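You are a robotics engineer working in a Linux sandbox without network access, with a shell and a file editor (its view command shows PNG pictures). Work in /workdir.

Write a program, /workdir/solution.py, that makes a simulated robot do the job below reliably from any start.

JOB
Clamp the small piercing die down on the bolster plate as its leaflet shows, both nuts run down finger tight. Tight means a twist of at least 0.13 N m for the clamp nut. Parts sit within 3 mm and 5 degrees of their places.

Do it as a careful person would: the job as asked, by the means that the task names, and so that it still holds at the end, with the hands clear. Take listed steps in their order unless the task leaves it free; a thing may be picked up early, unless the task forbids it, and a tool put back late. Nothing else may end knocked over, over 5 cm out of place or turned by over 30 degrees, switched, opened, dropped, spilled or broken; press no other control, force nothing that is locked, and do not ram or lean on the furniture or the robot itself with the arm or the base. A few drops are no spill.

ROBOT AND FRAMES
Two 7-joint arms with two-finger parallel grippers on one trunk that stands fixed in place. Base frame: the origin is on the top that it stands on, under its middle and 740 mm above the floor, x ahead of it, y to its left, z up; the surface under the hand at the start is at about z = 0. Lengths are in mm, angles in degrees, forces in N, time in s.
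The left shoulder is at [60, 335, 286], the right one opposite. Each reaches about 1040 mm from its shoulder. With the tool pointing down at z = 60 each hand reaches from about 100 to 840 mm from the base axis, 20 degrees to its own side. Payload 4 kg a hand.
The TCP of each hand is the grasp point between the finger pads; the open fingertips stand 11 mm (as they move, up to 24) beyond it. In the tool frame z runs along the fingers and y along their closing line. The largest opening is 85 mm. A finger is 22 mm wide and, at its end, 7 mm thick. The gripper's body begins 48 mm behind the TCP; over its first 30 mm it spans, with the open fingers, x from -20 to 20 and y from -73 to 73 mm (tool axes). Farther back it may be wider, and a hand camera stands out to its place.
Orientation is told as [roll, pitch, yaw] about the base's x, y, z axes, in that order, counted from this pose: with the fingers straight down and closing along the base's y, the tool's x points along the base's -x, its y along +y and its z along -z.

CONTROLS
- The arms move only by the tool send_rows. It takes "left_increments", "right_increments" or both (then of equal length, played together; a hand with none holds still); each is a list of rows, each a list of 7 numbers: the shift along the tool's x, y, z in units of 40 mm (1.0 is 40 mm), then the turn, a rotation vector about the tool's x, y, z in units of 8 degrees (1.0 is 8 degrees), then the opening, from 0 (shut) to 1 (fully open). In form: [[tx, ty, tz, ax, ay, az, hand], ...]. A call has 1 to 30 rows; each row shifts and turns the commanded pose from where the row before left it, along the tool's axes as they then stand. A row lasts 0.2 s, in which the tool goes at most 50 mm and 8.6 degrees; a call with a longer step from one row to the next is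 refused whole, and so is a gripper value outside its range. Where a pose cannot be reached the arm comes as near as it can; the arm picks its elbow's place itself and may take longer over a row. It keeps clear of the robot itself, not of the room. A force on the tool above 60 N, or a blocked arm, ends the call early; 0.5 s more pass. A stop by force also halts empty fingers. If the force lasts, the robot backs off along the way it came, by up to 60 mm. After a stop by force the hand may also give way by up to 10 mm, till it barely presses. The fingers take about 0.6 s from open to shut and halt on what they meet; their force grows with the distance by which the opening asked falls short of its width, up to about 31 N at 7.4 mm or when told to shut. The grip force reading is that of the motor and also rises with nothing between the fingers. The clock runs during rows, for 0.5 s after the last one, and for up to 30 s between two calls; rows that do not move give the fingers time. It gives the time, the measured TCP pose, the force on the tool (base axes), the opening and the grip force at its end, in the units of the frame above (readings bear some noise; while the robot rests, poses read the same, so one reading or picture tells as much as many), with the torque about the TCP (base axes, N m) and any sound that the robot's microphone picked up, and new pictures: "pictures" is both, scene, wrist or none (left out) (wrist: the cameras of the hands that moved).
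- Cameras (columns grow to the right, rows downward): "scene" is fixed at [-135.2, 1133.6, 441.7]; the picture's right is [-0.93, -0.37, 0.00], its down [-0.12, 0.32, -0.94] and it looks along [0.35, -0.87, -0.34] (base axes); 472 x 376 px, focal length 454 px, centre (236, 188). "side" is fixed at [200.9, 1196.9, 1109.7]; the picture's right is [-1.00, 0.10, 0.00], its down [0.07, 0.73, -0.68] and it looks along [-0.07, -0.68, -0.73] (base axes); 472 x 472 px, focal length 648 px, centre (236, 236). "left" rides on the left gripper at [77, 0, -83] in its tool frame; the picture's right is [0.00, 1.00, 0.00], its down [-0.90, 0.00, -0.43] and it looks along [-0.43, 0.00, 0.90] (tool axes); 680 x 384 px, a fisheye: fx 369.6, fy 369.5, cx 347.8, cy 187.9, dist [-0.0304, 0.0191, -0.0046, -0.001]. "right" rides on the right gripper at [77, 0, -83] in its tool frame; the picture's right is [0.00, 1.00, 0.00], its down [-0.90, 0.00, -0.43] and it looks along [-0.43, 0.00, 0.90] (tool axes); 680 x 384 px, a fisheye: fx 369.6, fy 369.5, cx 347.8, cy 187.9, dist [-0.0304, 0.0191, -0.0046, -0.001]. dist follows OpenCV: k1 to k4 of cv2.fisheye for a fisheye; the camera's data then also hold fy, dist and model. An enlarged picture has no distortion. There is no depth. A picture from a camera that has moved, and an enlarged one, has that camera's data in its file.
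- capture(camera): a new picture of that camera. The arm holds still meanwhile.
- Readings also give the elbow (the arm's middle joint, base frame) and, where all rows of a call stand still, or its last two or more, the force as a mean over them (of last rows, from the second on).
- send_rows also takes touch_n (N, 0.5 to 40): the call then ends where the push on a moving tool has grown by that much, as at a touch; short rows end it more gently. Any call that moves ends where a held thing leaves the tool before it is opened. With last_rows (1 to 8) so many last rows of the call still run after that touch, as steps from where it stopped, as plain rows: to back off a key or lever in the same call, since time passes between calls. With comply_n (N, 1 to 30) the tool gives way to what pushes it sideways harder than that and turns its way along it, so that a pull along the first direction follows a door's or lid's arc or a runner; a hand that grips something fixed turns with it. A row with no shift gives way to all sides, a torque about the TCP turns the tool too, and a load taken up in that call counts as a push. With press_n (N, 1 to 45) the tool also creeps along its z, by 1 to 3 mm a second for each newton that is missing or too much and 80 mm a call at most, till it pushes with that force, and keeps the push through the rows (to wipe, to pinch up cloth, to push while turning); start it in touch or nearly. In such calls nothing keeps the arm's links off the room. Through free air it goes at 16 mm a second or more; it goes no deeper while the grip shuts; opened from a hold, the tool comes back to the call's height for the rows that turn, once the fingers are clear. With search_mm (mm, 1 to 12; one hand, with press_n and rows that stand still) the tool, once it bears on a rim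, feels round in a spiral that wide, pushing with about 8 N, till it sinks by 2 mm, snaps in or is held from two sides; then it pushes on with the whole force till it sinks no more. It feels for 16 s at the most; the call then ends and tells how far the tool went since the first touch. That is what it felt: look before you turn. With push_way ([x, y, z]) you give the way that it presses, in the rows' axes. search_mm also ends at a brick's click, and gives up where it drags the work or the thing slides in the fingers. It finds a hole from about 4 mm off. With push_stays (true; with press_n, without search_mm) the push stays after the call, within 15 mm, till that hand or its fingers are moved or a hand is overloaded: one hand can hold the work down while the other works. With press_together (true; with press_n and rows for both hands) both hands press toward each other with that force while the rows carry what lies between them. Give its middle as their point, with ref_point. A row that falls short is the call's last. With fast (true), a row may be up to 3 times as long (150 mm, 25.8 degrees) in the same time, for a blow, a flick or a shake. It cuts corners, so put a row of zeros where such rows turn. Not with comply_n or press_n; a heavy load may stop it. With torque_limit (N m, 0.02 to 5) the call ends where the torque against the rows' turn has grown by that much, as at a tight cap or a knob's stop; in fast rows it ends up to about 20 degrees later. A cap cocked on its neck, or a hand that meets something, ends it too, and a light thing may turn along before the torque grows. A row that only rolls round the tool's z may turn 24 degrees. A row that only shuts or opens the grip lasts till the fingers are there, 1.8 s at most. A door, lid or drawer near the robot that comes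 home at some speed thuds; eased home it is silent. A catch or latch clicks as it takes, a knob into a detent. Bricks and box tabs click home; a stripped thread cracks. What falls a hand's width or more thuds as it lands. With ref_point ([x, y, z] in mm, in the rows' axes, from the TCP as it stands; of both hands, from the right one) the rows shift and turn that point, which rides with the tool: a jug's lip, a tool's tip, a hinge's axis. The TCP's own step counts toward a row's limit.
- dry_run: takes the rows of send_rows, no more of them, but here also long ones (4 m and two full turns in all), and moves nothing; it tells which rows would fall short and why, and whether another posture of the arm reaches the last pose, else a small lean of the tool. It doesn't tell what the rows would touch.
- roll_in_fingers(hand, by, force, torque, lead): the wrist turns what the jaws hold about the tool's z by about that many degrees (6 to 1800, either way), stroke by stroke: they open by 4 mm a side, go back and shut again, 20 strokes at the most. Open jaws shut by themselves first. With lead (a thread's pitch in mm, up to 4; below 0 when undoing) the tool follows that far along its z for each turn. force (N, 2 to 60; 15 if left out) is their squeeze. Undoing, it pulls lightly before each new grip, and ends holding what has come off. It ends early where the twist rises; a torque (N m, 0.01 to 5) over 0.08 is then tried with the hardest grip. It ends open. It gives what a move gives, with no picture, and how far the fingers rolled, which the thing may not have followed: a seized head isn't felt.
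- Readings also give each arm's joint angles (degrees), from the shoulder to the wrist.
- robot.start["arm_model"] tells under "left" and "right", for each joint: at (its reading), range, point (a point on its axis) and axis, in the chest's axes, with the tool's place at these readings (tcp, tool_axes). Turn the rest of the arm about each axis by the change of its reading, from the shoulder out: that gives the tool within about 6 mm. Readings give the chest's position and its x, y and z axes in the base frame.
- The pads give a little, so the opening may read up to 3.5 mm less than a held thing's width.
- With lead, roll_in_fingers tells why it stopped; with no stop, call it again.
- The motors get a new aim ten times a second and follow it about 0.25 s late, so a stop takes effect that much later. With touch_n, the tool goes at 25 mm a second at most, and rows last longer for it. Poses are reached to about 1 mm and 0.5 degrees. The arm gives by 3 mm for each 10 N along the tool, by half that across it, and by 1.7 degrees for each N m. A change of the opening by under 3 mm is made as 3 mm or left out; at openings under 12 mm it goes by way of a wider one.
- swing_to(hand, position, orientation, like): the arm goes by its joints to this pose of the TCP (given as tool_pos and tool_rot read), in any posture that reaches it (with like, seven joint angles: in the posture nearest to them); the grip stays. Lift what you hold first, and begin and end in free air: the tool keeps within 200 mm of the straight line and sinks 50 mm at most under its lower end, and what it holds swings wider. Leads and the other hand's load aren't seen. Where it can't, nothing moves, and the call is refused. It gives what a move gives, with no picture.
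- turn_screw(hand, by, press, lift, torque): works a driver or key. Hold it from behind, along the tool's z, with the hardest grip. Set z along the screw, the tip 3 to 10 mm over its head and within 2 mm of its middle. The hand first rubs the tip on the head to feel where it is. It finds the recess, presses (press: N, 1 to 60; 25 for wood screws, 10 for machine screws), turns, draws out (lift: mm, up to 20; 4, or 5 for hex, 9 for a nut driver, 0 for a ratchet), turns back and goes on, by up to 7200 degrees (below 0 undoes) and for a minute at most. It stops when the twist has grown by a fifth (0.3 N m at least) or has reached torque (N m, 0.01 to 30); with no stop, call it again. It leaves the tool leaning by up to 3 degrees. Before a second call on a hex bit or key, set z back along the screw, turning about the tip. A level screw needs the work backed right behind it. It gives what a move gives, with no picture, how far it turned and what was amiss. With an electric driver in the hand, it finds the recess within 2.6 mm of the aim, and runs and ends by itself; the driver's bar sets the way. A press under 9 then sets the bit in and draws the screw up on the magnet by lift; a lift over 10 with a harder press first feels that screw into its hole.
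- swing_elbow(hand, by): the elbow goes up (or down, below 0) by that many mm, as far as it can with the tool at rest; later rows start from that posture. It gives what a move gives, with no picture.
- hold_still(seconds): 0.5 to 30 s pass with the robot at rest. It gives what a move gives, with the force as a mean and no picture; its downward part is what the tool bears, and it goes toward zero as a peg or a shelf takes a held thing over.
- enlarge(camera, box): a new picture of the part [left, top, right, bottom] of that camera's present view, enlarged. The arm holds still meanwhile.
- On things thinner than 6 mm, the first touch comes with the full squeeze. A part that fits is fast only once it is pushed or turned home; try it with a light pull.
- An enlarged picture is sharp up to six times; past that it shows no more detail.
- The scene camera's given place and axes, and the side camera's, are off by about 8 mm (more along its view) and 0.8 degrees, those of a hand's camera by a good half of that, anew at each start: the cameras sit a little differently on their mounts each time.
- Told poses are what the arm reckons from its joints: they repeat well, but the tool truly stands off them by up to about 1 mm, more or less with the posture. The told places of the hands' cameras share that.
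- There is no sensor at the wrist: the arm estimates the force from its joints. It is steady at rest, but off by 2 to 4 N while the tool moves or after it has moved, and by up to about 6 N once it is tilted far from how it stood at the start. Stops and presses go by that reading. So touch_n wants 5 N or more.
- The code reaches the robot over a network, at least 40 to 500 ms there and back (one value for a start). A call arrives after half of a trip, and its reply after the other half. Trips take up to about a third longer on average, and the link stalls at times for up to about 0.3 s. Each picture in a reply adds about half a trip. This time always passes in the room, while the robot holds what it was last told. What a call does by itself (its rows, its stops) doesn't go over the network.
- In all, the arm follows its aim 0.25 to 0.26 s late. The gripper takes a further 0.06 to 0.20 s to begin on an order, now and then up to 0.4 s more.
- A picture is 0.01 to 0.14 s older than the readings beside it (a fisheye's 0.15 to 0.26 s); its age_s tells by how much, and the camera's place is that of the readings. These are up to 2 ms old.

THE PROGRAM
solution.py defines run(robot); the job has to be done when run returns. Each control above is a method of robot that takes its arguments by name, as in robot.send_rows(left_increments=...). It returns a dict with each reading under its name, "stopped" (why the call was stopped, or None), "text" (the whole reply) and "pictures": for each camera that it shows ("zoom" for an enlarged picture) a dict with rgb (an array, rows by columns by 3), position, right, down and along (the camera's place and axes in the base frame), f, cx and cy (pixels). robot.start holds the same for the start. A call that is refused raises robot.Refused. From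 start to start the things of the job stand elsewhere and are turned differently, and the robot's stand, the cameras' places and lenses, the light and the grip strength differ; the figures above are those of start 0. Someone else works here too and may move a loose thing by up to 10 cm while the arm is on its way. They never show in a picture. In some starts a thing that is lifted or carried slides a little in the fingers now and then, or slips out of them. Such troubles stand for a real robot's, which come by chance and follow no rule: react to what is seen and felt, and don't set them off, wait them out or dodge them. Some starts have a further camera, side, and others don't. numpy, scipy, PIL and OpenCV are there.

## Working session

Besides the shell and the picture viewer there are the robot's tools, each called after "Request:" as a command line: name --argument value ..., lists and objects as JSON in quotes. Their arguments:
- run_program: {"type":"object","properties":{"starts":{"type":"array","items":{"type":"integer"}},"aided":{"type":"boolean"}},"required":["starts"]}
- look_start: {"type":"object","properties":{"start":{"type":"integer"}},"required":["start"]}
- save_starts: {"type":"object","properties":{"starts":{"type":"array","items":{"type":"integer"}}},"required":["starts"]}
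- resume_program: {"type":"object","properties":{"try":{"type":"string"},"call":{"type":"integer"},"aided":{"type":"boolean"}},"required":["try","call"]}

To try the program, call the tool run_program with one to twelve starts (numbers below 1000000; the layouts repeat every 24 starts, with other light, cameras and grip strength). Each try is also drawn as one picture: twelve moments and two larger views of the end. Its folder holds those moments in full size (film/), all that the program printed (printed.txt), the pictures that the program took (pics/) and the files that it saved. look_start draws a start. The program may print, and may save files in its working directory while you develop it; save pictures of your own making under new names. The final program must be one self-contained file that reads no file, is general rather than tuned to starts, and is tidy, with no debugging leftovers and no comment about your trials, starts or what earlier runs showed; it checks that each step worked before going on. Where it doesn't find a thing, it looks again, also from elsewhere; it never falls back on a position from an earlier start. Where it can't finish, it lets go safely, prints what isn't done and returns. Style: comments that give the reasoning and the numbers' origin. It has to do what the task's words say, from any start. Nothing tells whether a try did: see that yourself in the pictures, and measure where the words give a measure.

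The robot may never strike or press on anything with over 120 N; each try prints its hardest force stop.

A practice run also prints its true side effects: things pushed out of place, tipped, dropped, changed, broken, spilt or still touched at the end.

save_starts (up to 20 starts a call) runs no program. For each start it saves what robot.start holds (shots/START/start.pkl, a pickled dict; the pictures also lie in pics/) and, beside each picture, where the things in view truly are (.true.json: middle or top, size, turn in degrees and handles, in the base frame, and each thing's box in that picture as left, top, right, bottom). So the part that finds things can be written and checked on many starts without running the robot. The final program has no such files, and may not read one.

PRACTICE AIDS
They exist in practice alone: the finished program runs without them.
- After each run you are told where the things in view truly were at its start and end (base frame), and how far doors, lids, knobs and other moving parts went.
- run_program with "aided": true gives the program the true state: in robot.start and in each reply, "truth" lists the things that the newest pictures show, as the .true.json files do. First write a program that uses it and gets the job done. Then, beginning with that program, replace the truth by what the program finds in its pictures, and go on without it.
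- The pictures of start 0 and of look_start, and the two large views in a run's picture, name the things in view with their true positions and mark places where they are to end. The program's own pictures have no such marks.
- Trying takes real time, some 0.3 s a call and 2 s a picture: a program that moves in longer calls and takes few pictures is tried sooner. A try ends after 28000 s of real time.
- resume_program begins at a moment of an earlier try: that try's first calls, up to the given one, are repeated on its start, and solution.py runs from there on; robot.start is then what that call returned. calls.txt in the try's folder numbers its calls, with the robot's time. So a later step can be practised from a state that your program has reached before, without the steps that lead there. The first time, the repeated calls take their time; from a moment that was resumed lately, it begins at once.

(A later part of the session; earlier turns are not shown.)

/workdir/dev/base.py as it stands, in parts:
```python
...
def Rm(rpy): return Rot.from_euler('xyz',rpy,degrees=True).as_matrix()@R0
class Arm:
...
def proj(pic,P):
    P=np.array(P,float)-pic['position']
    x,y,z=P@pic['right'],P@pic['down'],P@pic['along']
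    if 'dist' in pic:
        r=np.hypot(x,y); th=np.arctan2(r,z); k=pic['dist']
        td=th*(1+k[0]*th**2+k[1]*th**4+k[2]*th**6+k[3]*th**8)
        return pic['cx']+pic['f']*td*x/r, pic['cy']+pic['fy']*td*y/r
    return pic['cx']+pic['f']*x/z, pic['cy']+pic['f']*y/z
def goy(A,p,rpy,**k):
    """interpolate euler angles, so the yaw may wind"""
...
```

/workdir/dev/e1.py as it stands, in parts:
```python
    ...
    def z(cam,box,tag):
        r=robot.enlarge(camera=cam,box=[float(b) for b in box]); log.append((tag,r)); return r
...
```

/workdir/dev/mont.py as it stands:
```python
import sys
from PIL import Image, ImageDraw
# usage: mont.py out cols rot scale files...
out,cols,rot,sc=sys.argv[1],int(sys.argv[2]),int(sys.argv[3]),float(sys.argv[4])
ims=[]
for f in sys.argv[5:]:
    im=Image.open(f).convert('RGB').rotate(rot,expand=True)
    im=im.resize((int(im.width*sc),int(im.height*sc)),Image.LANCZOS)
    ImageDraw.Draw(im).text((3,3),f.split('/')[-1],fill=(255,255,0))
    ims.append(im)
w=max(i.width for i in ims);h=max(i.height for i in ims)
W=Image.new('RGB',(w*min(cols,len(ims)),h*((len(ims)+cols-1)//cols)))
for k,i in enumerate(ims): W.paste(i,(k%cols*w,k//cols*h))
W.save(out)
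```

```bash
cd /workdir; cat > dev/geo.py <<'EOF'
"""dev: measure geometry by parametrised edge fit over many views"""
import pickle,numpy as np,cv2
from scipy.spatial.transform import Rotation as Rot
from scipy.optimize import least_squares
from scipy.ndimage import map_coordinates
np.set_printoptions(precision=2,suppress=True,linewidth=200)
def T(R=np.eye(3),p=(0,0,0)):
    M=np.eye(4);M[:3,:3]=R;M[:3,3]=p;return M
def dT(v): return T(Rot.from_rotvec(np.radians(v[3:6])).as_matrix(),v[:3])
def Tz(x,y,z,a): return T(Rot.from_euler('z',a,degrees=True).as_matrix(),(x,y,z))
def camT(p):
    R=np.array([p['right'],p['down'],p['along']]).T; u,_,vt=np.linalg.svd(R); return T(u@vt,p['position'])
def seg(a,b,n):
    a=np.array(a,float);b=np.array(b,float);t=(np.arange(n)+.5)[:,None]/n
    return a+(b-a)*t,np.tile((b-a)/np.linalg.norm(b-a),(n,1))
def circ(x,y,z,r,n,a0=0,a1=360):
    a=np.radians(a0+(a1-a0)*(np.arange(n)+.5)/n)
    return np.c_[x+r*np.cos(a),y+r*np.sin(a),np.full(n,z)],np.c_[-np.sin(a),np.cos(a),0*a]
def sil(x,y,z0,z1,r,eye,n):
    d=eye[:2]-[x,y];L=np.linalg.norm(d);a=np.arctan2(d[1],d[0]);b=np.arccos(min(1,r/L))
    return [seg((x+r*np.cos(a+s*b),y+r*np.sin(a+s*b),z0),(x+r*np.cos(a+s*b),y+r*np.sin(a+s*b),z1),n) for s in(1,-1)]
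def cyl(x,y,z0,z1,r):
    a=np.arange(16)*np.pi/8;N=np.c_[np.cos(a),np.sin(a),0*a]
    return np.r_[N,[[0,0,1],[0,0,-1]]],np.r_[N@[x,y,0]+r,z1,-z0]
def box(lo,hi): return np.r_[np.eye(3),-np.eye(3)],np.r_[hi,-np.array(lo,float)]
def hidden(P,eye,solids):
    D=eye-P;h=np.zeros(len(P),bool)
    for N,d in solids:
        num=d-P@N.T;den=D@N.T;den=np.where(abs(den)<1e-9,1e-9,den);t=num/den
        h|=np.maximum(np.where(den<0,t,-9).max(1),0)<np.minimum(np.where(den>0,t,9).min(1),1)
    return h
def project(pic,M,P):
    Q=P@M[:3,:3].T+M[:3,3]; return Q[:,:2]/Q[:,2:]*pic['f']+[pic['cx'],pic['cy']]
def prep(pic,s=0.8):
    return cv2.GaussianBlur(pic['rgb'].astype(np.float32),(0,0),s)
def search(img,uv,nrm,W):
    o=np.arange(-W-1,W+1.01,.5);tg=nrm[:,::-1]*[1,-1];pr=0
    for k in(-1.5,0,1.5):
        X=(uv[:,None]+nrm[:,None]*o[None,:,None]+k*tg[:,None]).astype(np.float32)
        pr=pr+cv2.remap(img,X[...,0],X[...,1],cv2.INTER_CUBIC)/3
    g=np.linalg.norm(pr[:,2:]-pr[:,:-2],axis=2);o=o[1:-1]
    pk=(g[:,1:-1]>=g[:,2:])&(g[:,1:-1]>g[:,:-2])
    i=np.argmax(g[:,1:-1]*pk*np.exp(-.5*(o[1:-1]/W)**2),1)+1;r=np.arange(len(g))
    a,b,c=g[r,i-1],g[r,i],g[r,i+1]
    return o[i]+.25*(a-c)/np.minimum(a-2*b+c,-1e-6),b*pk[r,i-1]
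def adjust(pics,x0,pose,model,Ws,prior=None,thr=5):
    """pose(x,i)-> cam<-obj ; model(x,eye)->(list of (P,T), solids)"""
    x=np.array(x0,float);imgs=[prep(p) for p in pics]
    def pts(x,i):
        M=pose(x,i);eye=np.linalg.inv(M)[:3,3];E,S=model(x,eye)
        return M,eye,np.vstack([e[0] for e in E]),np.vstack([e[1] for e in E]),S,np.concatenate([[k]*len(e[0]) for k,e in enumerate(E)])
    for W in Ws:
        obs=[]
        for i,p in enumerate(pics):
            M,eye,P,Tn,S,ids=pts(x,i);uv=project(p,M,P);t=project(p,M,P+.1*Tn)-uv;t/=np.linalg.norm(t,axis=1)[:,None];n=t[:,::-1]*[1,-1]
            ok=(uv>8).all(1)&(uv<np.array(p['rgb'].shape[1::-1])-8).all(1)&~hidden(P,eye,S)
            d,s=search(imgs[i],uv,n,W);ok&=s>thr
            obs.append((ok,(uv+n*d[:,None])[ok],n[ok],ids[ok]))
        def res(x,split=False):
            r=[]
            for i,p in enumerate(pics):
                M,eye,P,*_=pts(x,i);ok,q,n,_=obs[i];r.append(((project(p,M,P[ok])-q)*n).sum(1))
            return r if split else np.concatenate(r+([prior(x)] if prior else []))
        x=least_squares(res,x,loss='cauchy',f_scale=max(.3,W/6),max_nfev=8,x_scale='jac').x
    return x,res(x,True),obs,pts
def draw(pic,uv,col=(0,255,0),sc=2,im=None):
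    if im is None: im=cv2.resize(pic['rgb'],None,fx=sc,fy=sc,interpolation=cv2.INTER_CUBIC)
    for u,v in uv:
        if abs(u)<5000 and abs(v)<5000: cv2.circle(im,(int(round((u+.5)*sc-.5)),int(round((v+.5)*sc-.5))),1,col,-1)
    return im
EOF
cat > dev/geo_b.py <<'EOF'
import sys; sys.path.insert(0,'dev')
from geo import *
import re
exec(open('dev/base.py').read())
st,log=pickle.load(open('runs/007_start0/log.pkl','rb'))
B=[r['pictures']['zoom'] for t,r in log if t=='b']
for p in B: p['cx']-=.5;p['cy']-=.5
lines=[l for l in open('runs/007_start0/printed.txt') if l.startswith('go right')]
tools=[]
for l in lines[:9]:
    a=re.findall(r'\[[^\]]*\]',l.split('->')[1]); tools.append(T(Rm(eval(a[1])),eval(a[0])))
names='L W slot ring r0 r1 px py ph pr pt sx sh sr st'.split()
g0=np.array([170,60,7,142,20,23,36,20,35,4,2.7,82,74,6,5.2])
def model(x,eye):
    L,W,slot,ring,r0,r1,px,py,ph,pr,pt,sx,sh,sr,stp=x[:15];E=[];S=[]
    for s in(1,-1):
        E+=[seg((-L,s*W,0),(L,s*W,0),60),seg((-L,s*slot,0),(L,s*slot,0),40)]
        for e in(1,-1):
            E+=[seg((e*L,s*slot,0),(e*L,s*W,0),14)]
            E+=[circ(e*ring,0,0,r,12,s*30,s*150) for r in(r0,r1)]
            E+=[circ(e*px,s*py,ph,pt,12)]+sil(e*px,s*py,4,ph-6,pr,eye,5);S+=[cyl(e*px,s*py,0,ph-3,pr-.4)]
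        E+=[circ(s*sx,0,sh,stp,20)]+sil(s*sx,0,4,sh-3,sr,eye,14);S+=[cyl(s*sx,0,0,sh-2,sr-.4)]
    return E,S
inv=np.linalg.inv
pose=lambda x,i: inv(camT(B[i])@dT(x[19:25]))@Tz(*x[15:19])
x0=np.r_[g0,297,220,27,90,np.zeros(6)]
def pri(w): return lambda x: np.r_[(x[:15]-g0)*w,x[19:22]/5,x[22:25]/.5]
x,r,obs,pts=adjust(B,x0,pose,model,[14,12,8,6],pri(20))
print(x[15:])
x,r,obs,pts=adjust(B,x,pose,model,[6,4,3,2,2],lambda x: np.r_[(x[:15]-g0)*.1,x[19:22]/5,x[22:25]/.5])
print(dict(zip(names,x[:15].round(2))),x[15:],[round(np.median(abs(a)),2) for a in r])
# free poses
M0=[pose(x,i) for i in range(len(B))]
pose2=lambda y,i: dT(y[15+6*i:21+6*i])@M0[i]
y,r,obs,pts=adjust(B,np.r_[x[:15],np.zeros(6*len(B))],pose2,model,[3,2,2],lambda y:np.r_[(y[11]-82)*100,y[15:]*.1])
print({k:float(v) for k,v in zip(names,y[:15].round(2))},[round(np.median(abs(a)),2) for a in r])
print(y[15:].reshape(-1,6))
C=[inv(pose2(y,i)) for i in range(len(B))]
for nm,base in (('toldcam',[camT(p) for p in B]),('tcp',[T(camT(p)[:3,:3],t[:3,3]+t[:3,:3]@[77,0,-83.8]) for p,t in zip(B,tools)])):
    def res(z):
        out=[]
        for c,b in zip(C,base):
            a=Tz(*z[:4])@c; e=b@dT(z[4:10]); P=(inv(a)@Tz(*z[:4]))[:,3]
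            out.append(np.r_[(e@P-a@P)[:3],3*np.degrees(Rot.from_matrix(e[:3,:3]@a[:3,:3].T).as_rotvec())])
        return np.array(out).ravel()
    s=least_squares(res,x[15:25]);print(nm,s.x);print(s.fun.reshape(-1,6))
M,eye,P,*_=pts(y,6);im=draw(B[6],project(B[6],M,P[obs[6][0]]));cv2.imwrite('pics/t.png',im[450:950,:,::-1])
EOF
time python3 dev/geo_b.py
```

```text
[297.44 219.78  24.19  90.03  -1.87  -1.79   2.17   0.13   0.32   0.13]
{'L': np.float64(169.22), 'W': np.float64(59.23), 'slot': np.float64(6.99), 'ring': np.float64(140.18), 'r0': np.float64(20.37), 'r1': np.float64(23.53), 'px': np.float64(35.99), 'py': np.float64(19.97), 'ph': np.float64(37.62), 'pr': np.float64(3.91), 'pt': np.float64(2.32), 'sx': np.float64(82.04), 'sh': np.float64(76.54), 'sr': np.float64(5.83), 'st': np.float64(4.96)} [297.46 219.8   24.26  90.    -1.93  -1.78   2.02   0.12   0.33   0.16] [np.float64(0.43), np.float64(0.19), np.float64(0.22), np.float64(0.34), np.float64(0.24), np.float64(0.19), np.float64(0.31), np.float64(0.25), np.float64(0.19)]
{'L': 169.38, 'W': 59.33, 'slot': 7.01, 'ring': 140.29, 'r0': 20.36, 'r1': 23.58, 'px': 36.0, 'py': 19.98, 'ph': 37.92, 'pr': 3.94, 'pt': 2.32, 'sx': 82.0, 'sh': 76.89, 'sr': 5.89, 'st': 4.95} [np.float64(0.18), np.float64(0.14), np.float64(0.15), np.float64(0.2), np.float64(0.23), np.float64(0.14), np.float64(0.15), np.float64(0.12), np.float64(0.12)]
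[[-0.5  -0.71 -0.08 -0.2   0.05  0.05]
 [-0.64 -0.1   0.48  0.    0.15  0.06]
 [ 0.15 -0.09  0.49  0.   -0.01 -0.06]
 [ 0.31 -0.79  0.33 -0.1  -0.04 -0.07]
 [ 0.3  -0.2   0.24 -0.01 -0.08  0.03]
 [-0.04  0.07  0.63  0.02 -0.   -0.01]
 [-0.14  0.42  0.45  0.08 -0.03 -0.02]
 [-0.87  0.01  0.19  0.04  0.18  0.06]
 [-0.56 -0.86  0.24 -0.18  0.1   0.05]]
toldcam [297.56 219.78  24.27  89.82  -1.55  -1.53   1.71   0.16   0.23   0.32]
[[ 0.13 -0.17  0.4   0.16 -0.47 -0.09]
 [ 0.1  -0.01 -0.13  0.12 -0.42  0.03]
 [-0.07 -0.08 -0.13  0.16 -0.12  0.13]
 [-0.16 -0.18 -0.14  0.19 -0.24  0.15]
 [ 0.09 -0.17  0.08  0.22 -0.08 -0.19]
 [-0.1   0.15 -0.26  0.08 -0.17  0.03]
 [-0.13  0.27 -0.    0.31 -0.35  0.09]
 [ 0.07  0.18  0.19  0.25 -0.35 -0.07]
 [ 0.07  0.01 -0.    0.1  -0.42 -0.08]]
tcp [296.28 220.51  23.94  89.75  -1.47  -1.72   2.     0.15   0.21   0.38]
[[ 0.14 -0.14  0.2   0.17 -0.48 -0.09]
 [-0.01  0.07 -0.04  0.1  -0.43  0.03]
 [-0.08  0.03 -0.21  0.15 -0.1   0.13]
 [ 0.03 -0.18 -0.08  0.2  -0.24  0.14]
 [-0.08 -0.05  0.2   0.21 -0.06 -0.19]
 [ 0.03 -0.02 -0.2   0.07 -0.16  0.03]
 [-0.14 -0.01 -0.    0.36 -0.34  0.09]
 [ 0.05  0.2   0.09  0.23 -0.29 -0.07]
 [ 0.07  0.09  0.04  0.05 -0.43 -0.07]]
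real	0m35.019s
user	0m39.709s
sys	0m0.257s
```

View /workdir/pics/t.png

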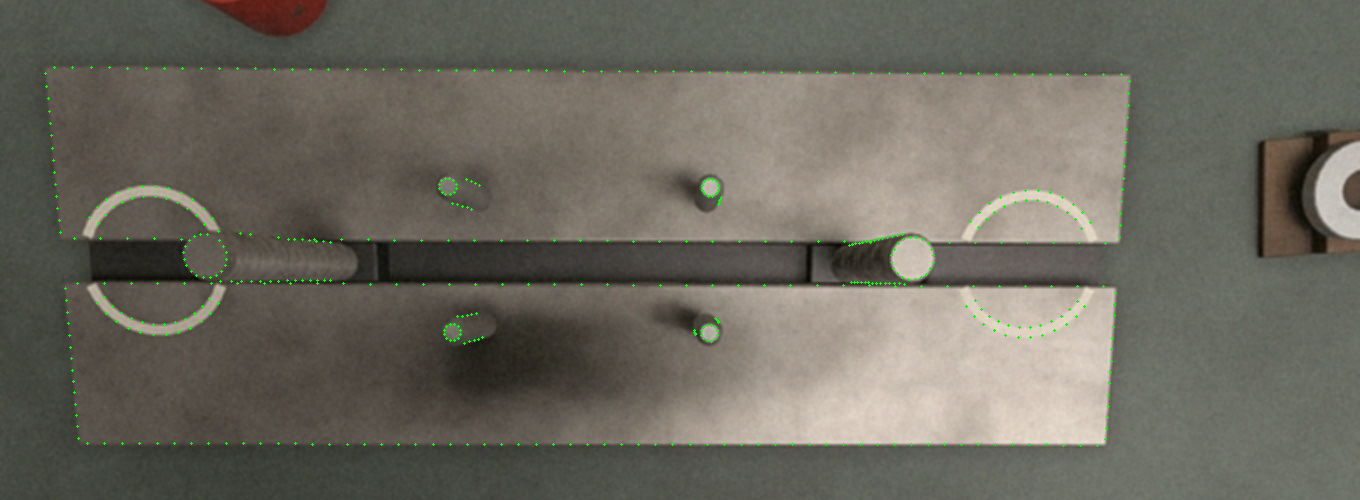

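```bash
cd /workdir
python3 - <<'EOF'
import cv2,numpy as np
im=cv2.imread('runs/006_start0/pics/013_zoom.png')[::-1,::-1].copy()
c=(np.array([(976,361),(1548,331),(1562,542),(985,577)],np.float32)-[884,0])/1.3
g=cv2.cvtColor(im,cv2.COLOR_BGR2GRAY)
c=cv2.cornerSubPix(g,c.astype(np.float32).reshape(-1,1,2),(4,4),(-1,-1),(3,40,.001)).reshape(-1,2)
s=4.5
d=np.array([(-170,-60),(170,-60),(170,60),(-170,60)],np.float32)*s+[180*s,65*s]
H=cv2.getPerspectiveTransform(c,d.astype(np.float32))
o=cv2.warpPerspective(im,H,(int(360*s),int(130*s)),flags=cv2.INTER_CUBIC)
for x in range(-170,171,10):
    u=int(round((x+180)*s)); cv2.line(o,(u,int(65*s)-4),(u,int(65*s)+4),(0,255,0),1); cv2.putText(o,str(x),(u-14,int(65*s)+150),0,.35,(0,255,255),1);cv2.line(o,(u,int(65*s)+60),(u,int(65*s)+135),(0,255,0),1)
cv2.imwrite('pics/t.png',o[100:480])
EOF
cat > dev/e1.py <<'EOF'
import pickle
def run(robot):
    L=Arm(robot,'left'); Rr=Arm(robot,'right')
    log=[]
    def z(A,P,rad,tag):
        p,R=A.pose()
        cam=dict(robot.start['pictures'][A.n]); M=np.array([[0,1,0],[-.903,0,-.43],[-.43,0,.903]])@R.T
        cam.update(position=p+R@[77,0,-83.8],right=M[0],down=M[1],along=M[2])
        u,v=proj(cam,P); h=rad*370/np.linalg.norm(P-cam['position'])
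        r=robot.enlarge(camera=A.n,box=[max(0,u-h),max(0,v-h),min(680,u+h),min(384,v+h)]); log.append((tag,A.n,p,r['pictures']['zoom'])); return r
    def views(A,C,rad,tag,yaws,h=110):
        for yaw in yaws:
            R=Rm([0,0,yaw]); look=R@np.array([-0.35,0,0.937]); cam=np.array([77,0,-83])
            t=(h+83-C[2])/-look[2]; p=np.array(C)-look*t-R@cam
            goy(A,p,[0,0,yaw]); z(A,np.array(C),rad,tag)
    goy(L,[330,620,290],[0,0,0])
    goy(L,[150,640,200],[0,0,0])
    views(L,[87,561,15],80,'die',[0,-60,-120])
    views(L,[253,499,13],50,'riser',[-150,-70,10])
    views(L,[360,481,19],40,'heel',[10,-70,-150])
    goy(L,[250,700,300],[0,0,-90])
    goy(Rr,[350,0,150],[0,0,0])
    views(Rr,[323,-58,12],65,'washer',[0,-90,-180])
    views(Rr,[400,33,9],35,'nut',[-180,-90,0])
    views(Rr,[456,-64,6],70,'strap',[0,-90,-170])
    pickle.dump(log,open('log.pkl','wb'))
EOF
cat dev/base.py dev/e1.py > solution.py
```

```text
(no output)
```

View /workdir/pics/t.png

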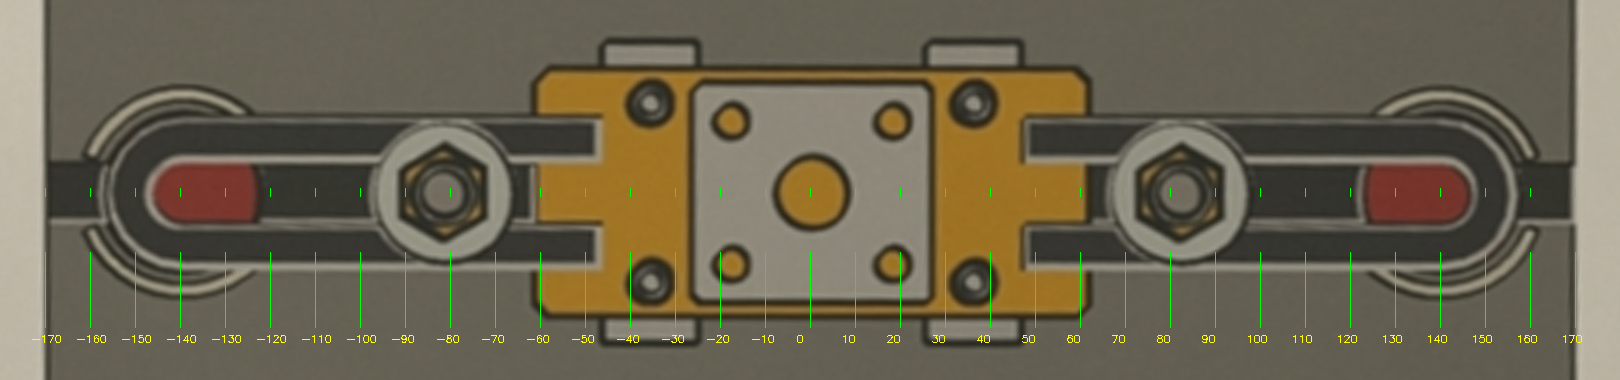

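Request:
run_program --starts '[0]' --aided true

```text
start 0: the program ran to its end; ended at 60 s after 40 calls; force stops 0; side effects: none; picture: runs/008_start0/film.png
truly, at the start (base frame, mm): piercing die middle [87.0, 561.0, 15.0], turned -152.0 degrees; riser block middle [189.0, 314.0, 13.0], turned 8.0 degrees; heel block middle [360.0, 481.0, 19.0], turned -98.0 degrees; hairpin strap middle [145.0, 46.0, 6.0], turned 27.0 degrees; clamp washer middle [321.0, -32.0, 15.0], turned -85.0 degrees; riser block middle [253.0, 499.0, 13.0], turned 97.0 degrees; heel block middle [389.0, 327.0, 19.0], turned 101.0 degrees; hairpin strap middle [456.0, -64.0, 6.0], turned -84.0 degrees; clamp washer middle [325.0, -85.0, 15.0], turned -85.0 degrees; clamp nut middle [414.0, 33.0, 9.0], turned -34.0 degrees; clamp nut middle [185.0, 220.0, 9.0], turned -13.0 degrees; washer rest middle [323.0, -58.0, 6.0], turned -85.0 degrees; clamping leaflet middle [554.0, 252.0, 133.0], turned -87.0 degrees; trial blank middle [281.0, -255.0, 40.0], turned -90.0 degrees; blank stand middle [296.0, -255.0, 20.0], turned -90.0 degrees; side gauge middle [459.0, -240.0, 4.0], turned 0.0 degrees
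truly, at the end (base frame, mm): piercing die middle [87.0, 561.0, 15.0], turned -152.0 degrees; riser block middle [189.0, 314.0, 13.0], turned 8.0 degrees; heel block middle [360.0, 481.0, 19.0], turned -98.0 degrees; hairpin strap middle [145.0, 46.0, 6.0], turned 27.0 degrees; clamp washer middle [321.0, -32.0, 15.0], turned -85.0 degrees; riser block middle [253.0, 499.0, 13.0], turned 97.0 degrees; heel block middle [389.0, 327.0, 19.0], turned 101.0 degrees; hairpin strap middle [456.0, -64.0, 6.0], turned -84.0 degrees; clamp washer middle [325.0, -85.0, 15.0], turned -85.0 degrees; clamp nut middle [414.0, 33.0, 9.0], turned -34.0 degrees; clamp nut middle [185.0, 220.0, 9.0], turned -13.0 degrees; washer rest middle [323.0, -58.0, 6.0], turned -85.0 degrees; side gauge middle [459.0, -240.0, 4.0], turned 0.0 degrees; stripper bar middle [394.0, -270.0, 5.0], turned 0.0 degrees; blank stand middle [296.0, -255.0, 20.0], turned -90.0 degrees; trial blank middle [281.0, -255.0, 40.0], turned -90.0 degrees
 110.6] [0.3, 0.1, -69.8] [0.8, 0.1, 0.1] [-23.7, 13.7, 18.9, 137.8, -9.0, 29.2, -60.3] 85.1 None 17.2
go left [262.6 500.7 110. ] [0, 0, 10] -> [262.5, 500.7, 109.0] [0.1, 0.1, 10.0] [0.3, -0.4, 0.8] [-7.5, 17.4, 40.4, 136.3, -21.2, 32.0, -125.2] 85.1 None 20.4
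go left [371.8 483.1 110. ] [0, 0, 10] -> [371.5, 482.6, 110.2] [-0.3, 0.1, 10.0] [-0.3, 0.5, -0.7] [2.1, 25.7, 38.1, 122.2, -25.0, 40.1, -137.2] 85.1 None 22.2
go left [364.1 469.7 110. ] [0, 0, -70] -> [364.4, 470.8, 110.4] [-0.1, -0.1, -70.1] [0.9, 0.0, 0.4] [-13.0, 21.8, 15.6, 123.7, -9.9, 35.9, -74.3] 85.1 None 25.7
go left [349.6 475.  110. ] [0, 0, -150] -> [349.4, 474.6, 110.5] [-0.1, 0.2, -149.9] [1.6, 0.3, -0.2] [-30.5, 20.6, -4.8, 125.4, 3.2, 33.9, -6.7] 85.1 None 28.9
go left [250. 700. 300.] [0, 0, -90] -> [250.3, 699.8, 300.1] [0.0, 0.1, -89.9] [0.8, -0.7, 0.5] [-52.9, 15.4, 13.2, 90.0, -3.6, 74.9, -23.5] 85.1 None 31.7
go right [350.   0. 150.] [0, 0, 0] -> [349.9, -0.5, 150.0] [0.0, 0.0, 0.1] [-0.5, -0.2, -0.1] [51.0, 27.6, 3.6, 101.7, -2.2, 50.7, 133.6] 85.1 None 33.5
go right [332.4 -58.  110. ] [0, 0, 0] -> [332.2, -57.4, 110.6] [0.1, -0.1, 0.1] [2.0, 0.9, 1.1] [46.8, 26.1, 2.6, 114.6, -1.8, 39.2, 137.0] 85.1 None 35.0
go right [323.  -67.4 110. ] [0, 0, -90] -> [323.2, -67.1, 110.1] [-0.2, 0.0, -90.3] [-0.9, 0.4, -0.9] [65.0, 26.5, 27.5, 117.5, -18.8, 40.3, 64.2] 85.1 None 38.6
go right [313.6 -58.  110. ] [0, 0, -180] -> [313.7, -58.0, 110.5] [0.3, 0.0, -179.9] [0.3, -0.1, 0.0] [84.9, 33.1, 54.0, 118.0, -36.5, 47.4, -9.1] 85.1 None 42.2
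go right [391.7  33.  110. ] [0, 0, -180] -> [391.6, 33.3, 110.0] [-0.2, 0.0, -179.8] [-1.0, 0.0, -1.1] [77.4, 44.5, 50.4, 94.9, -39.0, 59.5, -14.2] 85.1 None 44.1
go right [400.   24.7 110. ] [0, 0, -90] -> [400.4, 24.1, 110.4] [0.2, -0.1, -90.4] [-1.4, -0.3, -0.9] [63.0, 38.3, 26.7, 94.4, -20.4, 52.1, 61.0] 85.1 None 47.7
go right [408.3  33.  110. ] [0, 0, 0] -> [407.5, 33.3, 110.3] [0.1, 0.1, 0.1] [-0.2, -0.7, 0.6] [47.5, 37.9, 2.3, 91.1, -2.1, 51.1, 135.8] 85.1 None 51.3
go right [463.1 -64.  110. ] [0, 0, 0] -> [463.7, -64.4, 109.7] [0.1, 0.1, 0.0] [-0.7, 0.4, 1.2] [34.7, 35.9, 2.5, 95.3, -2.1, 48.9, 148.8] 85.1 None 53.1
go right [456.  -71.1 110. ] [0, 0, -90] -> [455.7, -71.0, 110.1] [0.1, 0.0, -90.0] [-0.2, 0.1, 0.4] [50.6, 36.5, 27.0, 98.3, -20.5, 50.1, 75.1] 85.1 None 56.8
go right [449.  -65.2 110. ] [0, 0, -170] -> [448.8, -65.0, 110.2] [-0.1, 0.1, -170.0] [0.1, -0.2, -0.6] [64.3, 41.6, 48.4, 99.2, -36.7, 56.2, 8.4] 85.1 None 60.2
```

```bash
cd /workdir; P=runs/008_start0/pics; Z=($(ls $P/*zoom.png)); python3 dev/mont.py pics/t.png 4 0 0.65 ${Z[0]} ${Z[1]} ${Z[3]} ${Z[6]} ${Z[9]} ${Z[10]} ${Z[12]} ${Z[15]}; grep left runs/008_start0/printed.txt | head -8
```

```text
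go left [330. 620. 290.] [0, 0, 0] -> [329.8, 619.9, 290.1] [0.0, -0.1, 0.1] [0.8, -0.2, -0.3] [-16.5, 14.7, 39.7, 95.6, -9.8, 73.1, -122.0] 85.1 None 1.8
go left [150. 640. 200.] [0, 0, 0] -> [150.1, 640.2, 199.9] [0.1, 0.0, 0.1] [2.0, -0.8, 0.3] [-35.0, 11.8, 46.2, 118.6, -10.6, 53.6, -93.1] 85.1 None 4.0
go left [ 97.5 561.  110. ] [0, 0, 0] -> [96.6, 561.7, 110.7] [0.1, 0.0, 0.1] [0.5, -0.3, -0.7] [-44.7, 13.8, 43.8, 141.3, -19.3, 30.0, -75.6] 85.1 None 5.9
go left [ 92.3 551.9 110. ] [0, 0, -60] -> [92.6, 552.3, 109.9] [-0.2, 0.1, -60.1] [1.5, 0.5, -0.6] [-56.6, 11.5, 29.3, 142.5, -11.6, 27.9, -24.2] 85.1 None 8.7
go left [ 81.7 551.9 110. ] [0, 0, -120] -> [81.7, 551.6, 109.3] [0.1, 0.1, -120.2] [0.6, 0.7, -0.7] [-70.9, 10.9, 16.1, 142.5, -6.8, 27.1, 33.0] 85.1 None 11.5
go left [244.5 494.1 110. ] [0, 0, -150] -> [244.5, 493.0, 110.5] [0.1, -0.2, -150.2] [0.1, -0.3, -0.6] [-40.0, 13.1, 2.2, 138.1, -1.2, 29.0, 13.4] 85.1 None 13.7
go left [256.3 489.8 110. ] [0, 0, -70] -> [256.4, 490.7, 110.6] [0.3, 0.1, -69.8] [0.8, 0.1, 0.1] [-23.7, 13.7, 18.9, 137.8, -9.0, 29.2, -60.3] 85.1 None 17.2
go left [262.6 500.7 110. ] [0, 0, 10] -> [262.5, 500.7, 109.0] [0.1, 0.1, 10.0] [0.3, -0.4, 0.8] [-7.5, 17.4, 40.4, 136.3, -21.2, 32.0, -125.2] 85.1 None 20.4
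```

View /workdir/pics/t.png

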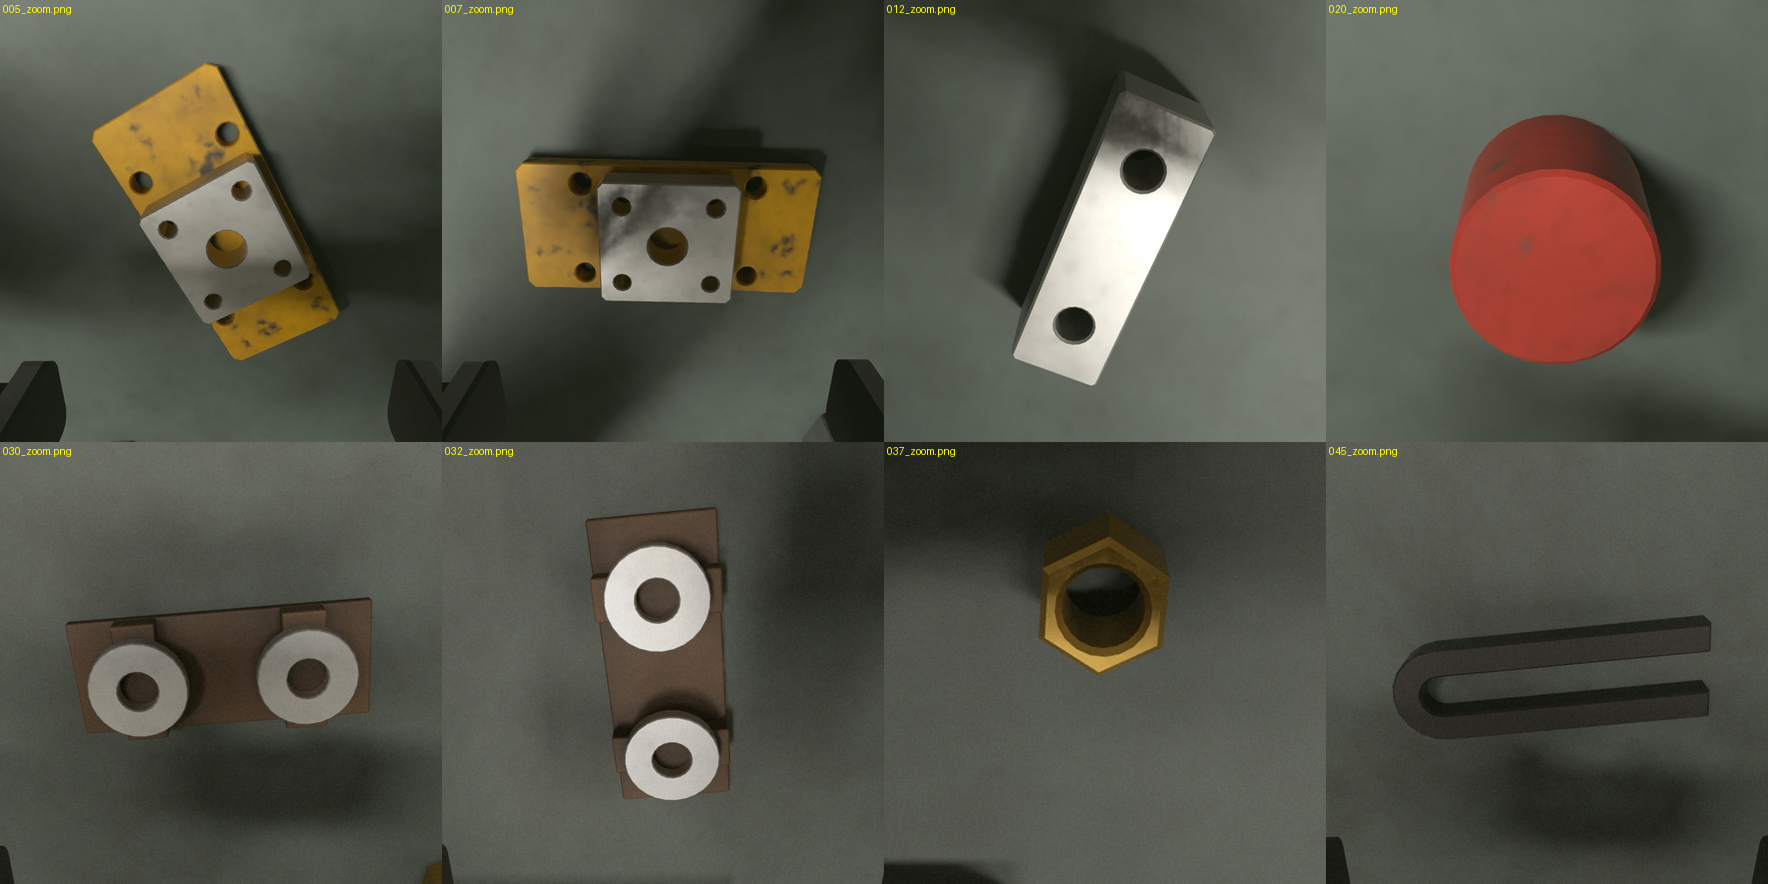

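```bash
cd /workdir; cat > dev/geo_p.py <<'EOF'
import sys; sys.path.insert(0,'dev')
from geo import *
log=pickle.load(open('runs/008_start0/log.pkl','rb'))
inv=np.linalg.inv
Rc=np.array([[0,1,0],[-.903,0,-.43],[-.43,0,.903]]).T
def cam(e):
    C=camT(e[3]); Rt=C[:3,:3]@Rc.T; return T(C[:3,:3],e[2]+Rt@[77,0,-83.8])
for e in log: e[3]['cx']-=.5;e[3]['cy']-=.5
def poly(v,z,n): return [seg((*v[i],z),(*v[(i+1)%len(v)],z),n) for i in range(len(v))]
def rect(a,b,c,z,n): return [seg((-a+c,s*b,z),(a-c,s*b,z),n) for s in(1,-1)]+[seg((s*a,-b+c,z),(s*a,b-c,z),n) for s in(1,-1)]
def die(x,eye):
    a,b,h,r,A,B,H,R,rr,qx,qy=x[:11]
    E=rect(a,b,4,h,20)+rect(A,B,3,H,14)+[circ(0,0,H,R,30)]
    for s in(1,-1):
        for e in(1,-1): E+=[circ(e*36,s*20,h,r,20),circ(e*qx,s*qy,H,rr,14)]
    return E,[box((-A+.3,-B+.3,0),(A-.3,B-.3,H-.3))]
def riser(x,eye):
    a,b,h,r=x[:4]; return rect(a,b,1,h,20)+[circ(0,s*20,h,r,30) for s in(1,-1)],[]
def heel(x,eye): return [circ(0,0,x[1],x[0],60),circ(0,0,.5,x[0],60)]+sil(0,0,3,34,x[0],eye,10),[cyl(0,0,0,36,17)]
def washer(x,eye):
    R,r,h,d=x[:4]; return [circ(s*d,0,h,q,40) for s in(1,-1) for q in(R,r)],[]
def nut(x,eye):
    a,h,r=x[:3]; v=[(a/.866*np.cos(t),a/.866*np.sin(t)) for t in np.radians(30+60*np.arange(6))]
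    return poly(v,h,8)+[circ(0,0,h,r,40)],[]
def strap(x,eye):
    R,r,h,c,e=x[:5]; return [circ(c,0,h,q,20,-90,90) for q in(R,r)]+[seg((-e,s*q,h),(c,s*q,h),20) for s in(1,-1) for q in(R,r)]+[seg((-e,s*r,h),(-e,s*R,h),5) for s in(1,-1)],[]
D=np.array([-1.47,-1.72,2.0,.15,.21,.38])
DL=np.zeros(6); ims=[]
for tag,f,g0,p0 in [('die',die,[62,28,12,5,27,24.5,29,8,3.5,18,16],(87,561,-152)),('riser',riser,[11,34,26,4.8],(253,499,97)),('heel',heel,[18,38],(360,481,0)),('washer',washer,[16,6.7,18,27],(323,-58,-85)),('nut',nut,[9.5,18,7.4],(414,33,-34)),('strap',strap,[17,7,12,38,55],(456,-64,-84))]:
    es=[e for e in log if e[0]==tag]; pics=[e[3] for e in es]; n=len(g0); g0=np.array(g0,float)
    d0=D if es[0][1]=='right' else DL
    pose=lambda x,i: inv(cam(es[i])@dT(x[n+3:n+9]))@Tz(x[n],x[n+1],0,x[n+2])
    wd=.3 if tag=='die' else 10
    x=np.r_[g0,p0,d0]
    if tag=='strap': x[n+2]+=0
    x,r,obs,pts=adjust(pics,x,pose,f,[25,20,12,8] if tag=='die' else [14,10,8],lambda x:np.r_[(x[:n]-g0)*30,(x[n+3:]-d0)*wd*np.array([1,1,1,10,10,10])],thr=2)
    x,r,obs,pts=adjust(pics,x,pose,f,[6,4,3],lambda x:np.r_[(x[:n]-g0)*.3,(x[n+3:]-d0)*wd*np.array([1,1,1,10,10,10]),(x[6]-29)*50 if tag=='die' else 0],thr=2)
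    if tag=='die': DL=x[n+3:].copy()
    print(tag,x[:n],x[n:n+3],x[n+3:],[round(float(np.median(abs(a))),2) for a in r])
    M,eye,P,*_=pts(x,0);ims.append(draw(pics[0],project(pics[0],M,P[obs[0][0]]),sc=1)[60:620,40:640])
cv2.imwrite('pics/t.png',np.vstack([np.hstack(ims[:3]),np.hstack(ims[3:])])[...,::-1])
EOF
time python3 dev/geo_p.py
```

```text
die [61.73 27.55 12.21  4.81 26.53 24.51 29.    8.19  3.85 17.99 15.96] [  87.23  562.07 -151.41] [-0.98 -2.34  3.71 -0.22 -0.01 -0.02] [0.27, 0.43, 0.35]
riser [10.46 33.47 26.09  4.96] [253.33 499.76  97.  ] [-0.93 -2.28  3.72 -0.22 -0.01 -0.02] [0.15, 0.28, 0.23]
heel [18.02 36.86] [   359.94    481.69 241547.9 ] [-0.85 -2.21  3.21 -0.19 -0.   -0.02] [0.82, 0.88, 0.62]
washer [15.68  6.86 17.76 27.1 ] [322.99 -58.22 -85.54] [-1.42 -1.72  2.    0.15  0.21  0.38] [0.29, 0.78, 0.31]
nut [ 7.73 81.51  6.56] [413.06  33.64 -34.36] [ -1.34  24.54 -36.84   0.15   0.21   0.38] [0.09, 0.07, 0.08]
strap [16.25  7.72 12.37 37.65 54.65] [456.57 -63.83 -84.65] [-1.37 -1.72  2.    0.15  0.21  0.38] [0.49, 0.14, 0.24]
real	0m6.744s
user	0m8.790s
sys	0m0.256s
```

View /workdir/pics/t.png

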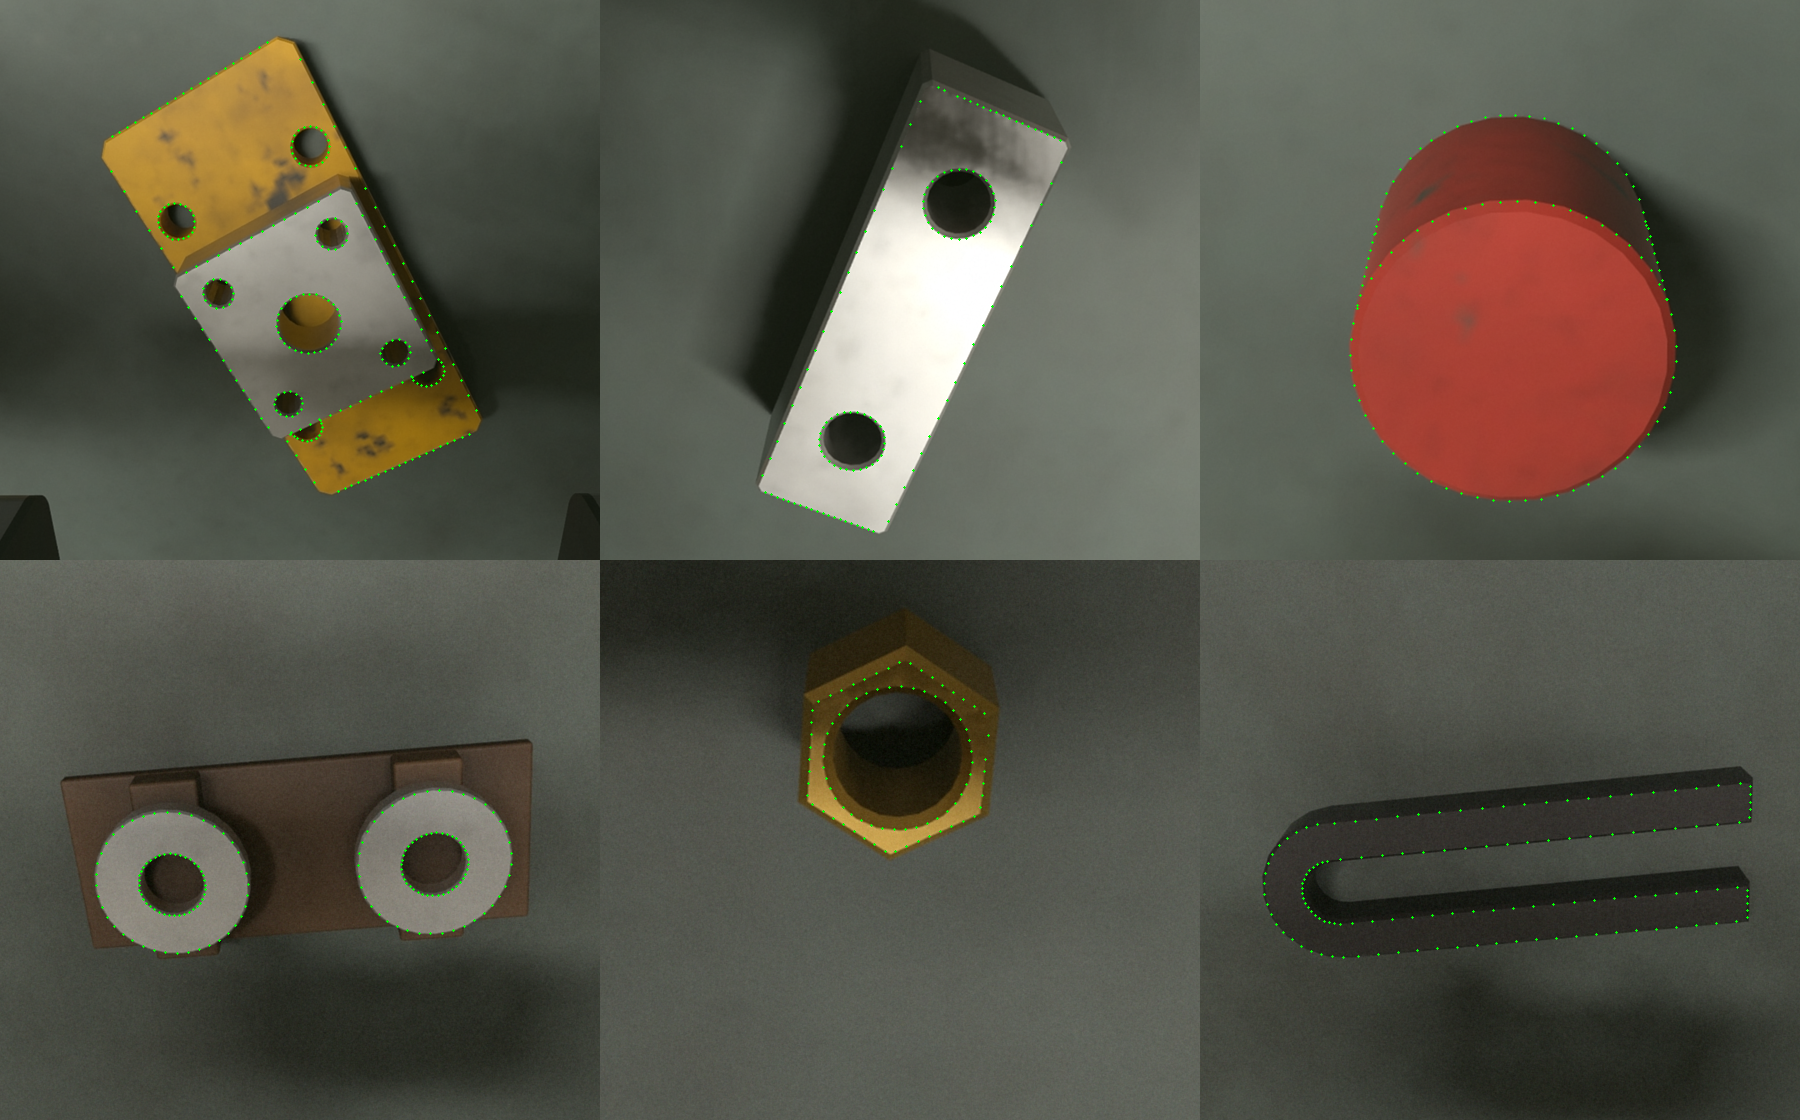

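```bash
cd /workdir
cat > dev/t.py <<'EOF'
import sys; sys.path.insert(0,'dev')
from geo import *
exec(open('dev/base.py').read())
st,log=pickle.load(open('runs/007_start0/log.pkl','rb'))
out=[]
for k,(yaw,ax) in enumerate([(-47.83,1),(-47.83,1),(-137.83,0)]):
    pic=log[k][1]['pictures']['zoom']; R=Rm([0,0,yaw]); p=np.array([330,620,149.6])
    s=2.2; a,z=np.meshgrid(np.arange(-120,120,1/s),np.arange(-230,50,1/s))
    P=p+a[...,None]*R[:,ax]+z[...,None]*R[:,2]
    uv=project(pic,np.linalg.inv(camT(pic)),P.reshape(-1,3)).reshape(*a.shape,2).astype(np.float32)
    im=cv2.remap(pic['rgb'],uv[...,0],uv[...,1],cv2.INTER_CUBIC); im=(255*(im/255.)**.55).astype(np.uint8)
    for v in range(-120,120,20):
        for w in range(-220,50,20): cv2.circle(im,(int((v+120)*s),int((w+230)*s)),1,(0,255,0),-1)
        cv2.putText(im,str(v),(int((v+120)*s)-10,10),0,.35,(255,255,0))
    for w in range(-220,50,20): cv2.putText(im,str(w),(0,int((w+230)*s)+3),0,.35,(255,255,0))
    out.append(im)
cv2.imwrite('pics/t.png',np.hstack(out)[...,::-1])
out=[]
for s_,cam in [(3,'scene'),(12,'scene'),(17,'scene'),(21,'scene')]:
    pic=pickle.load(open(f'shots/{s_}/start.pkl','rb'))['pictures'][cam]
    s=1.3; a,z=np.meshgrid(np.arange(-200,150,1/s),np.arange(400,-30,-1/s))
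    P=np.stack([a,0*a,z],-1)
    uv=project(pic,np.linalg.inv(camT(pic)),P.reshape(-1,3)).reshape(*a.shape,2).astype(np.float32)
    im=cv2.remap(pic['rgb'],uv[...,0],uv[...,1],cv2.INTER_CUBIC); im=(255*(im/255.)**.7).astype(np.uint8)
    for v in range(-200,150,50):
        for w in range(0,400,50): cv2.circle(im,(int((v+200)*s),int((400-w)*s)),2,(0,255,0),-1)
        cv2.putText(im,str(v),(int((v+200)*s)-10,10),0,.35,(255,255,0))
    out.append(im)
cv2.imwrite('pics/t2.png',np.hstack(out)[...,::-1])
EOF
python3 dev/t.py
```

```text
(no output)
```

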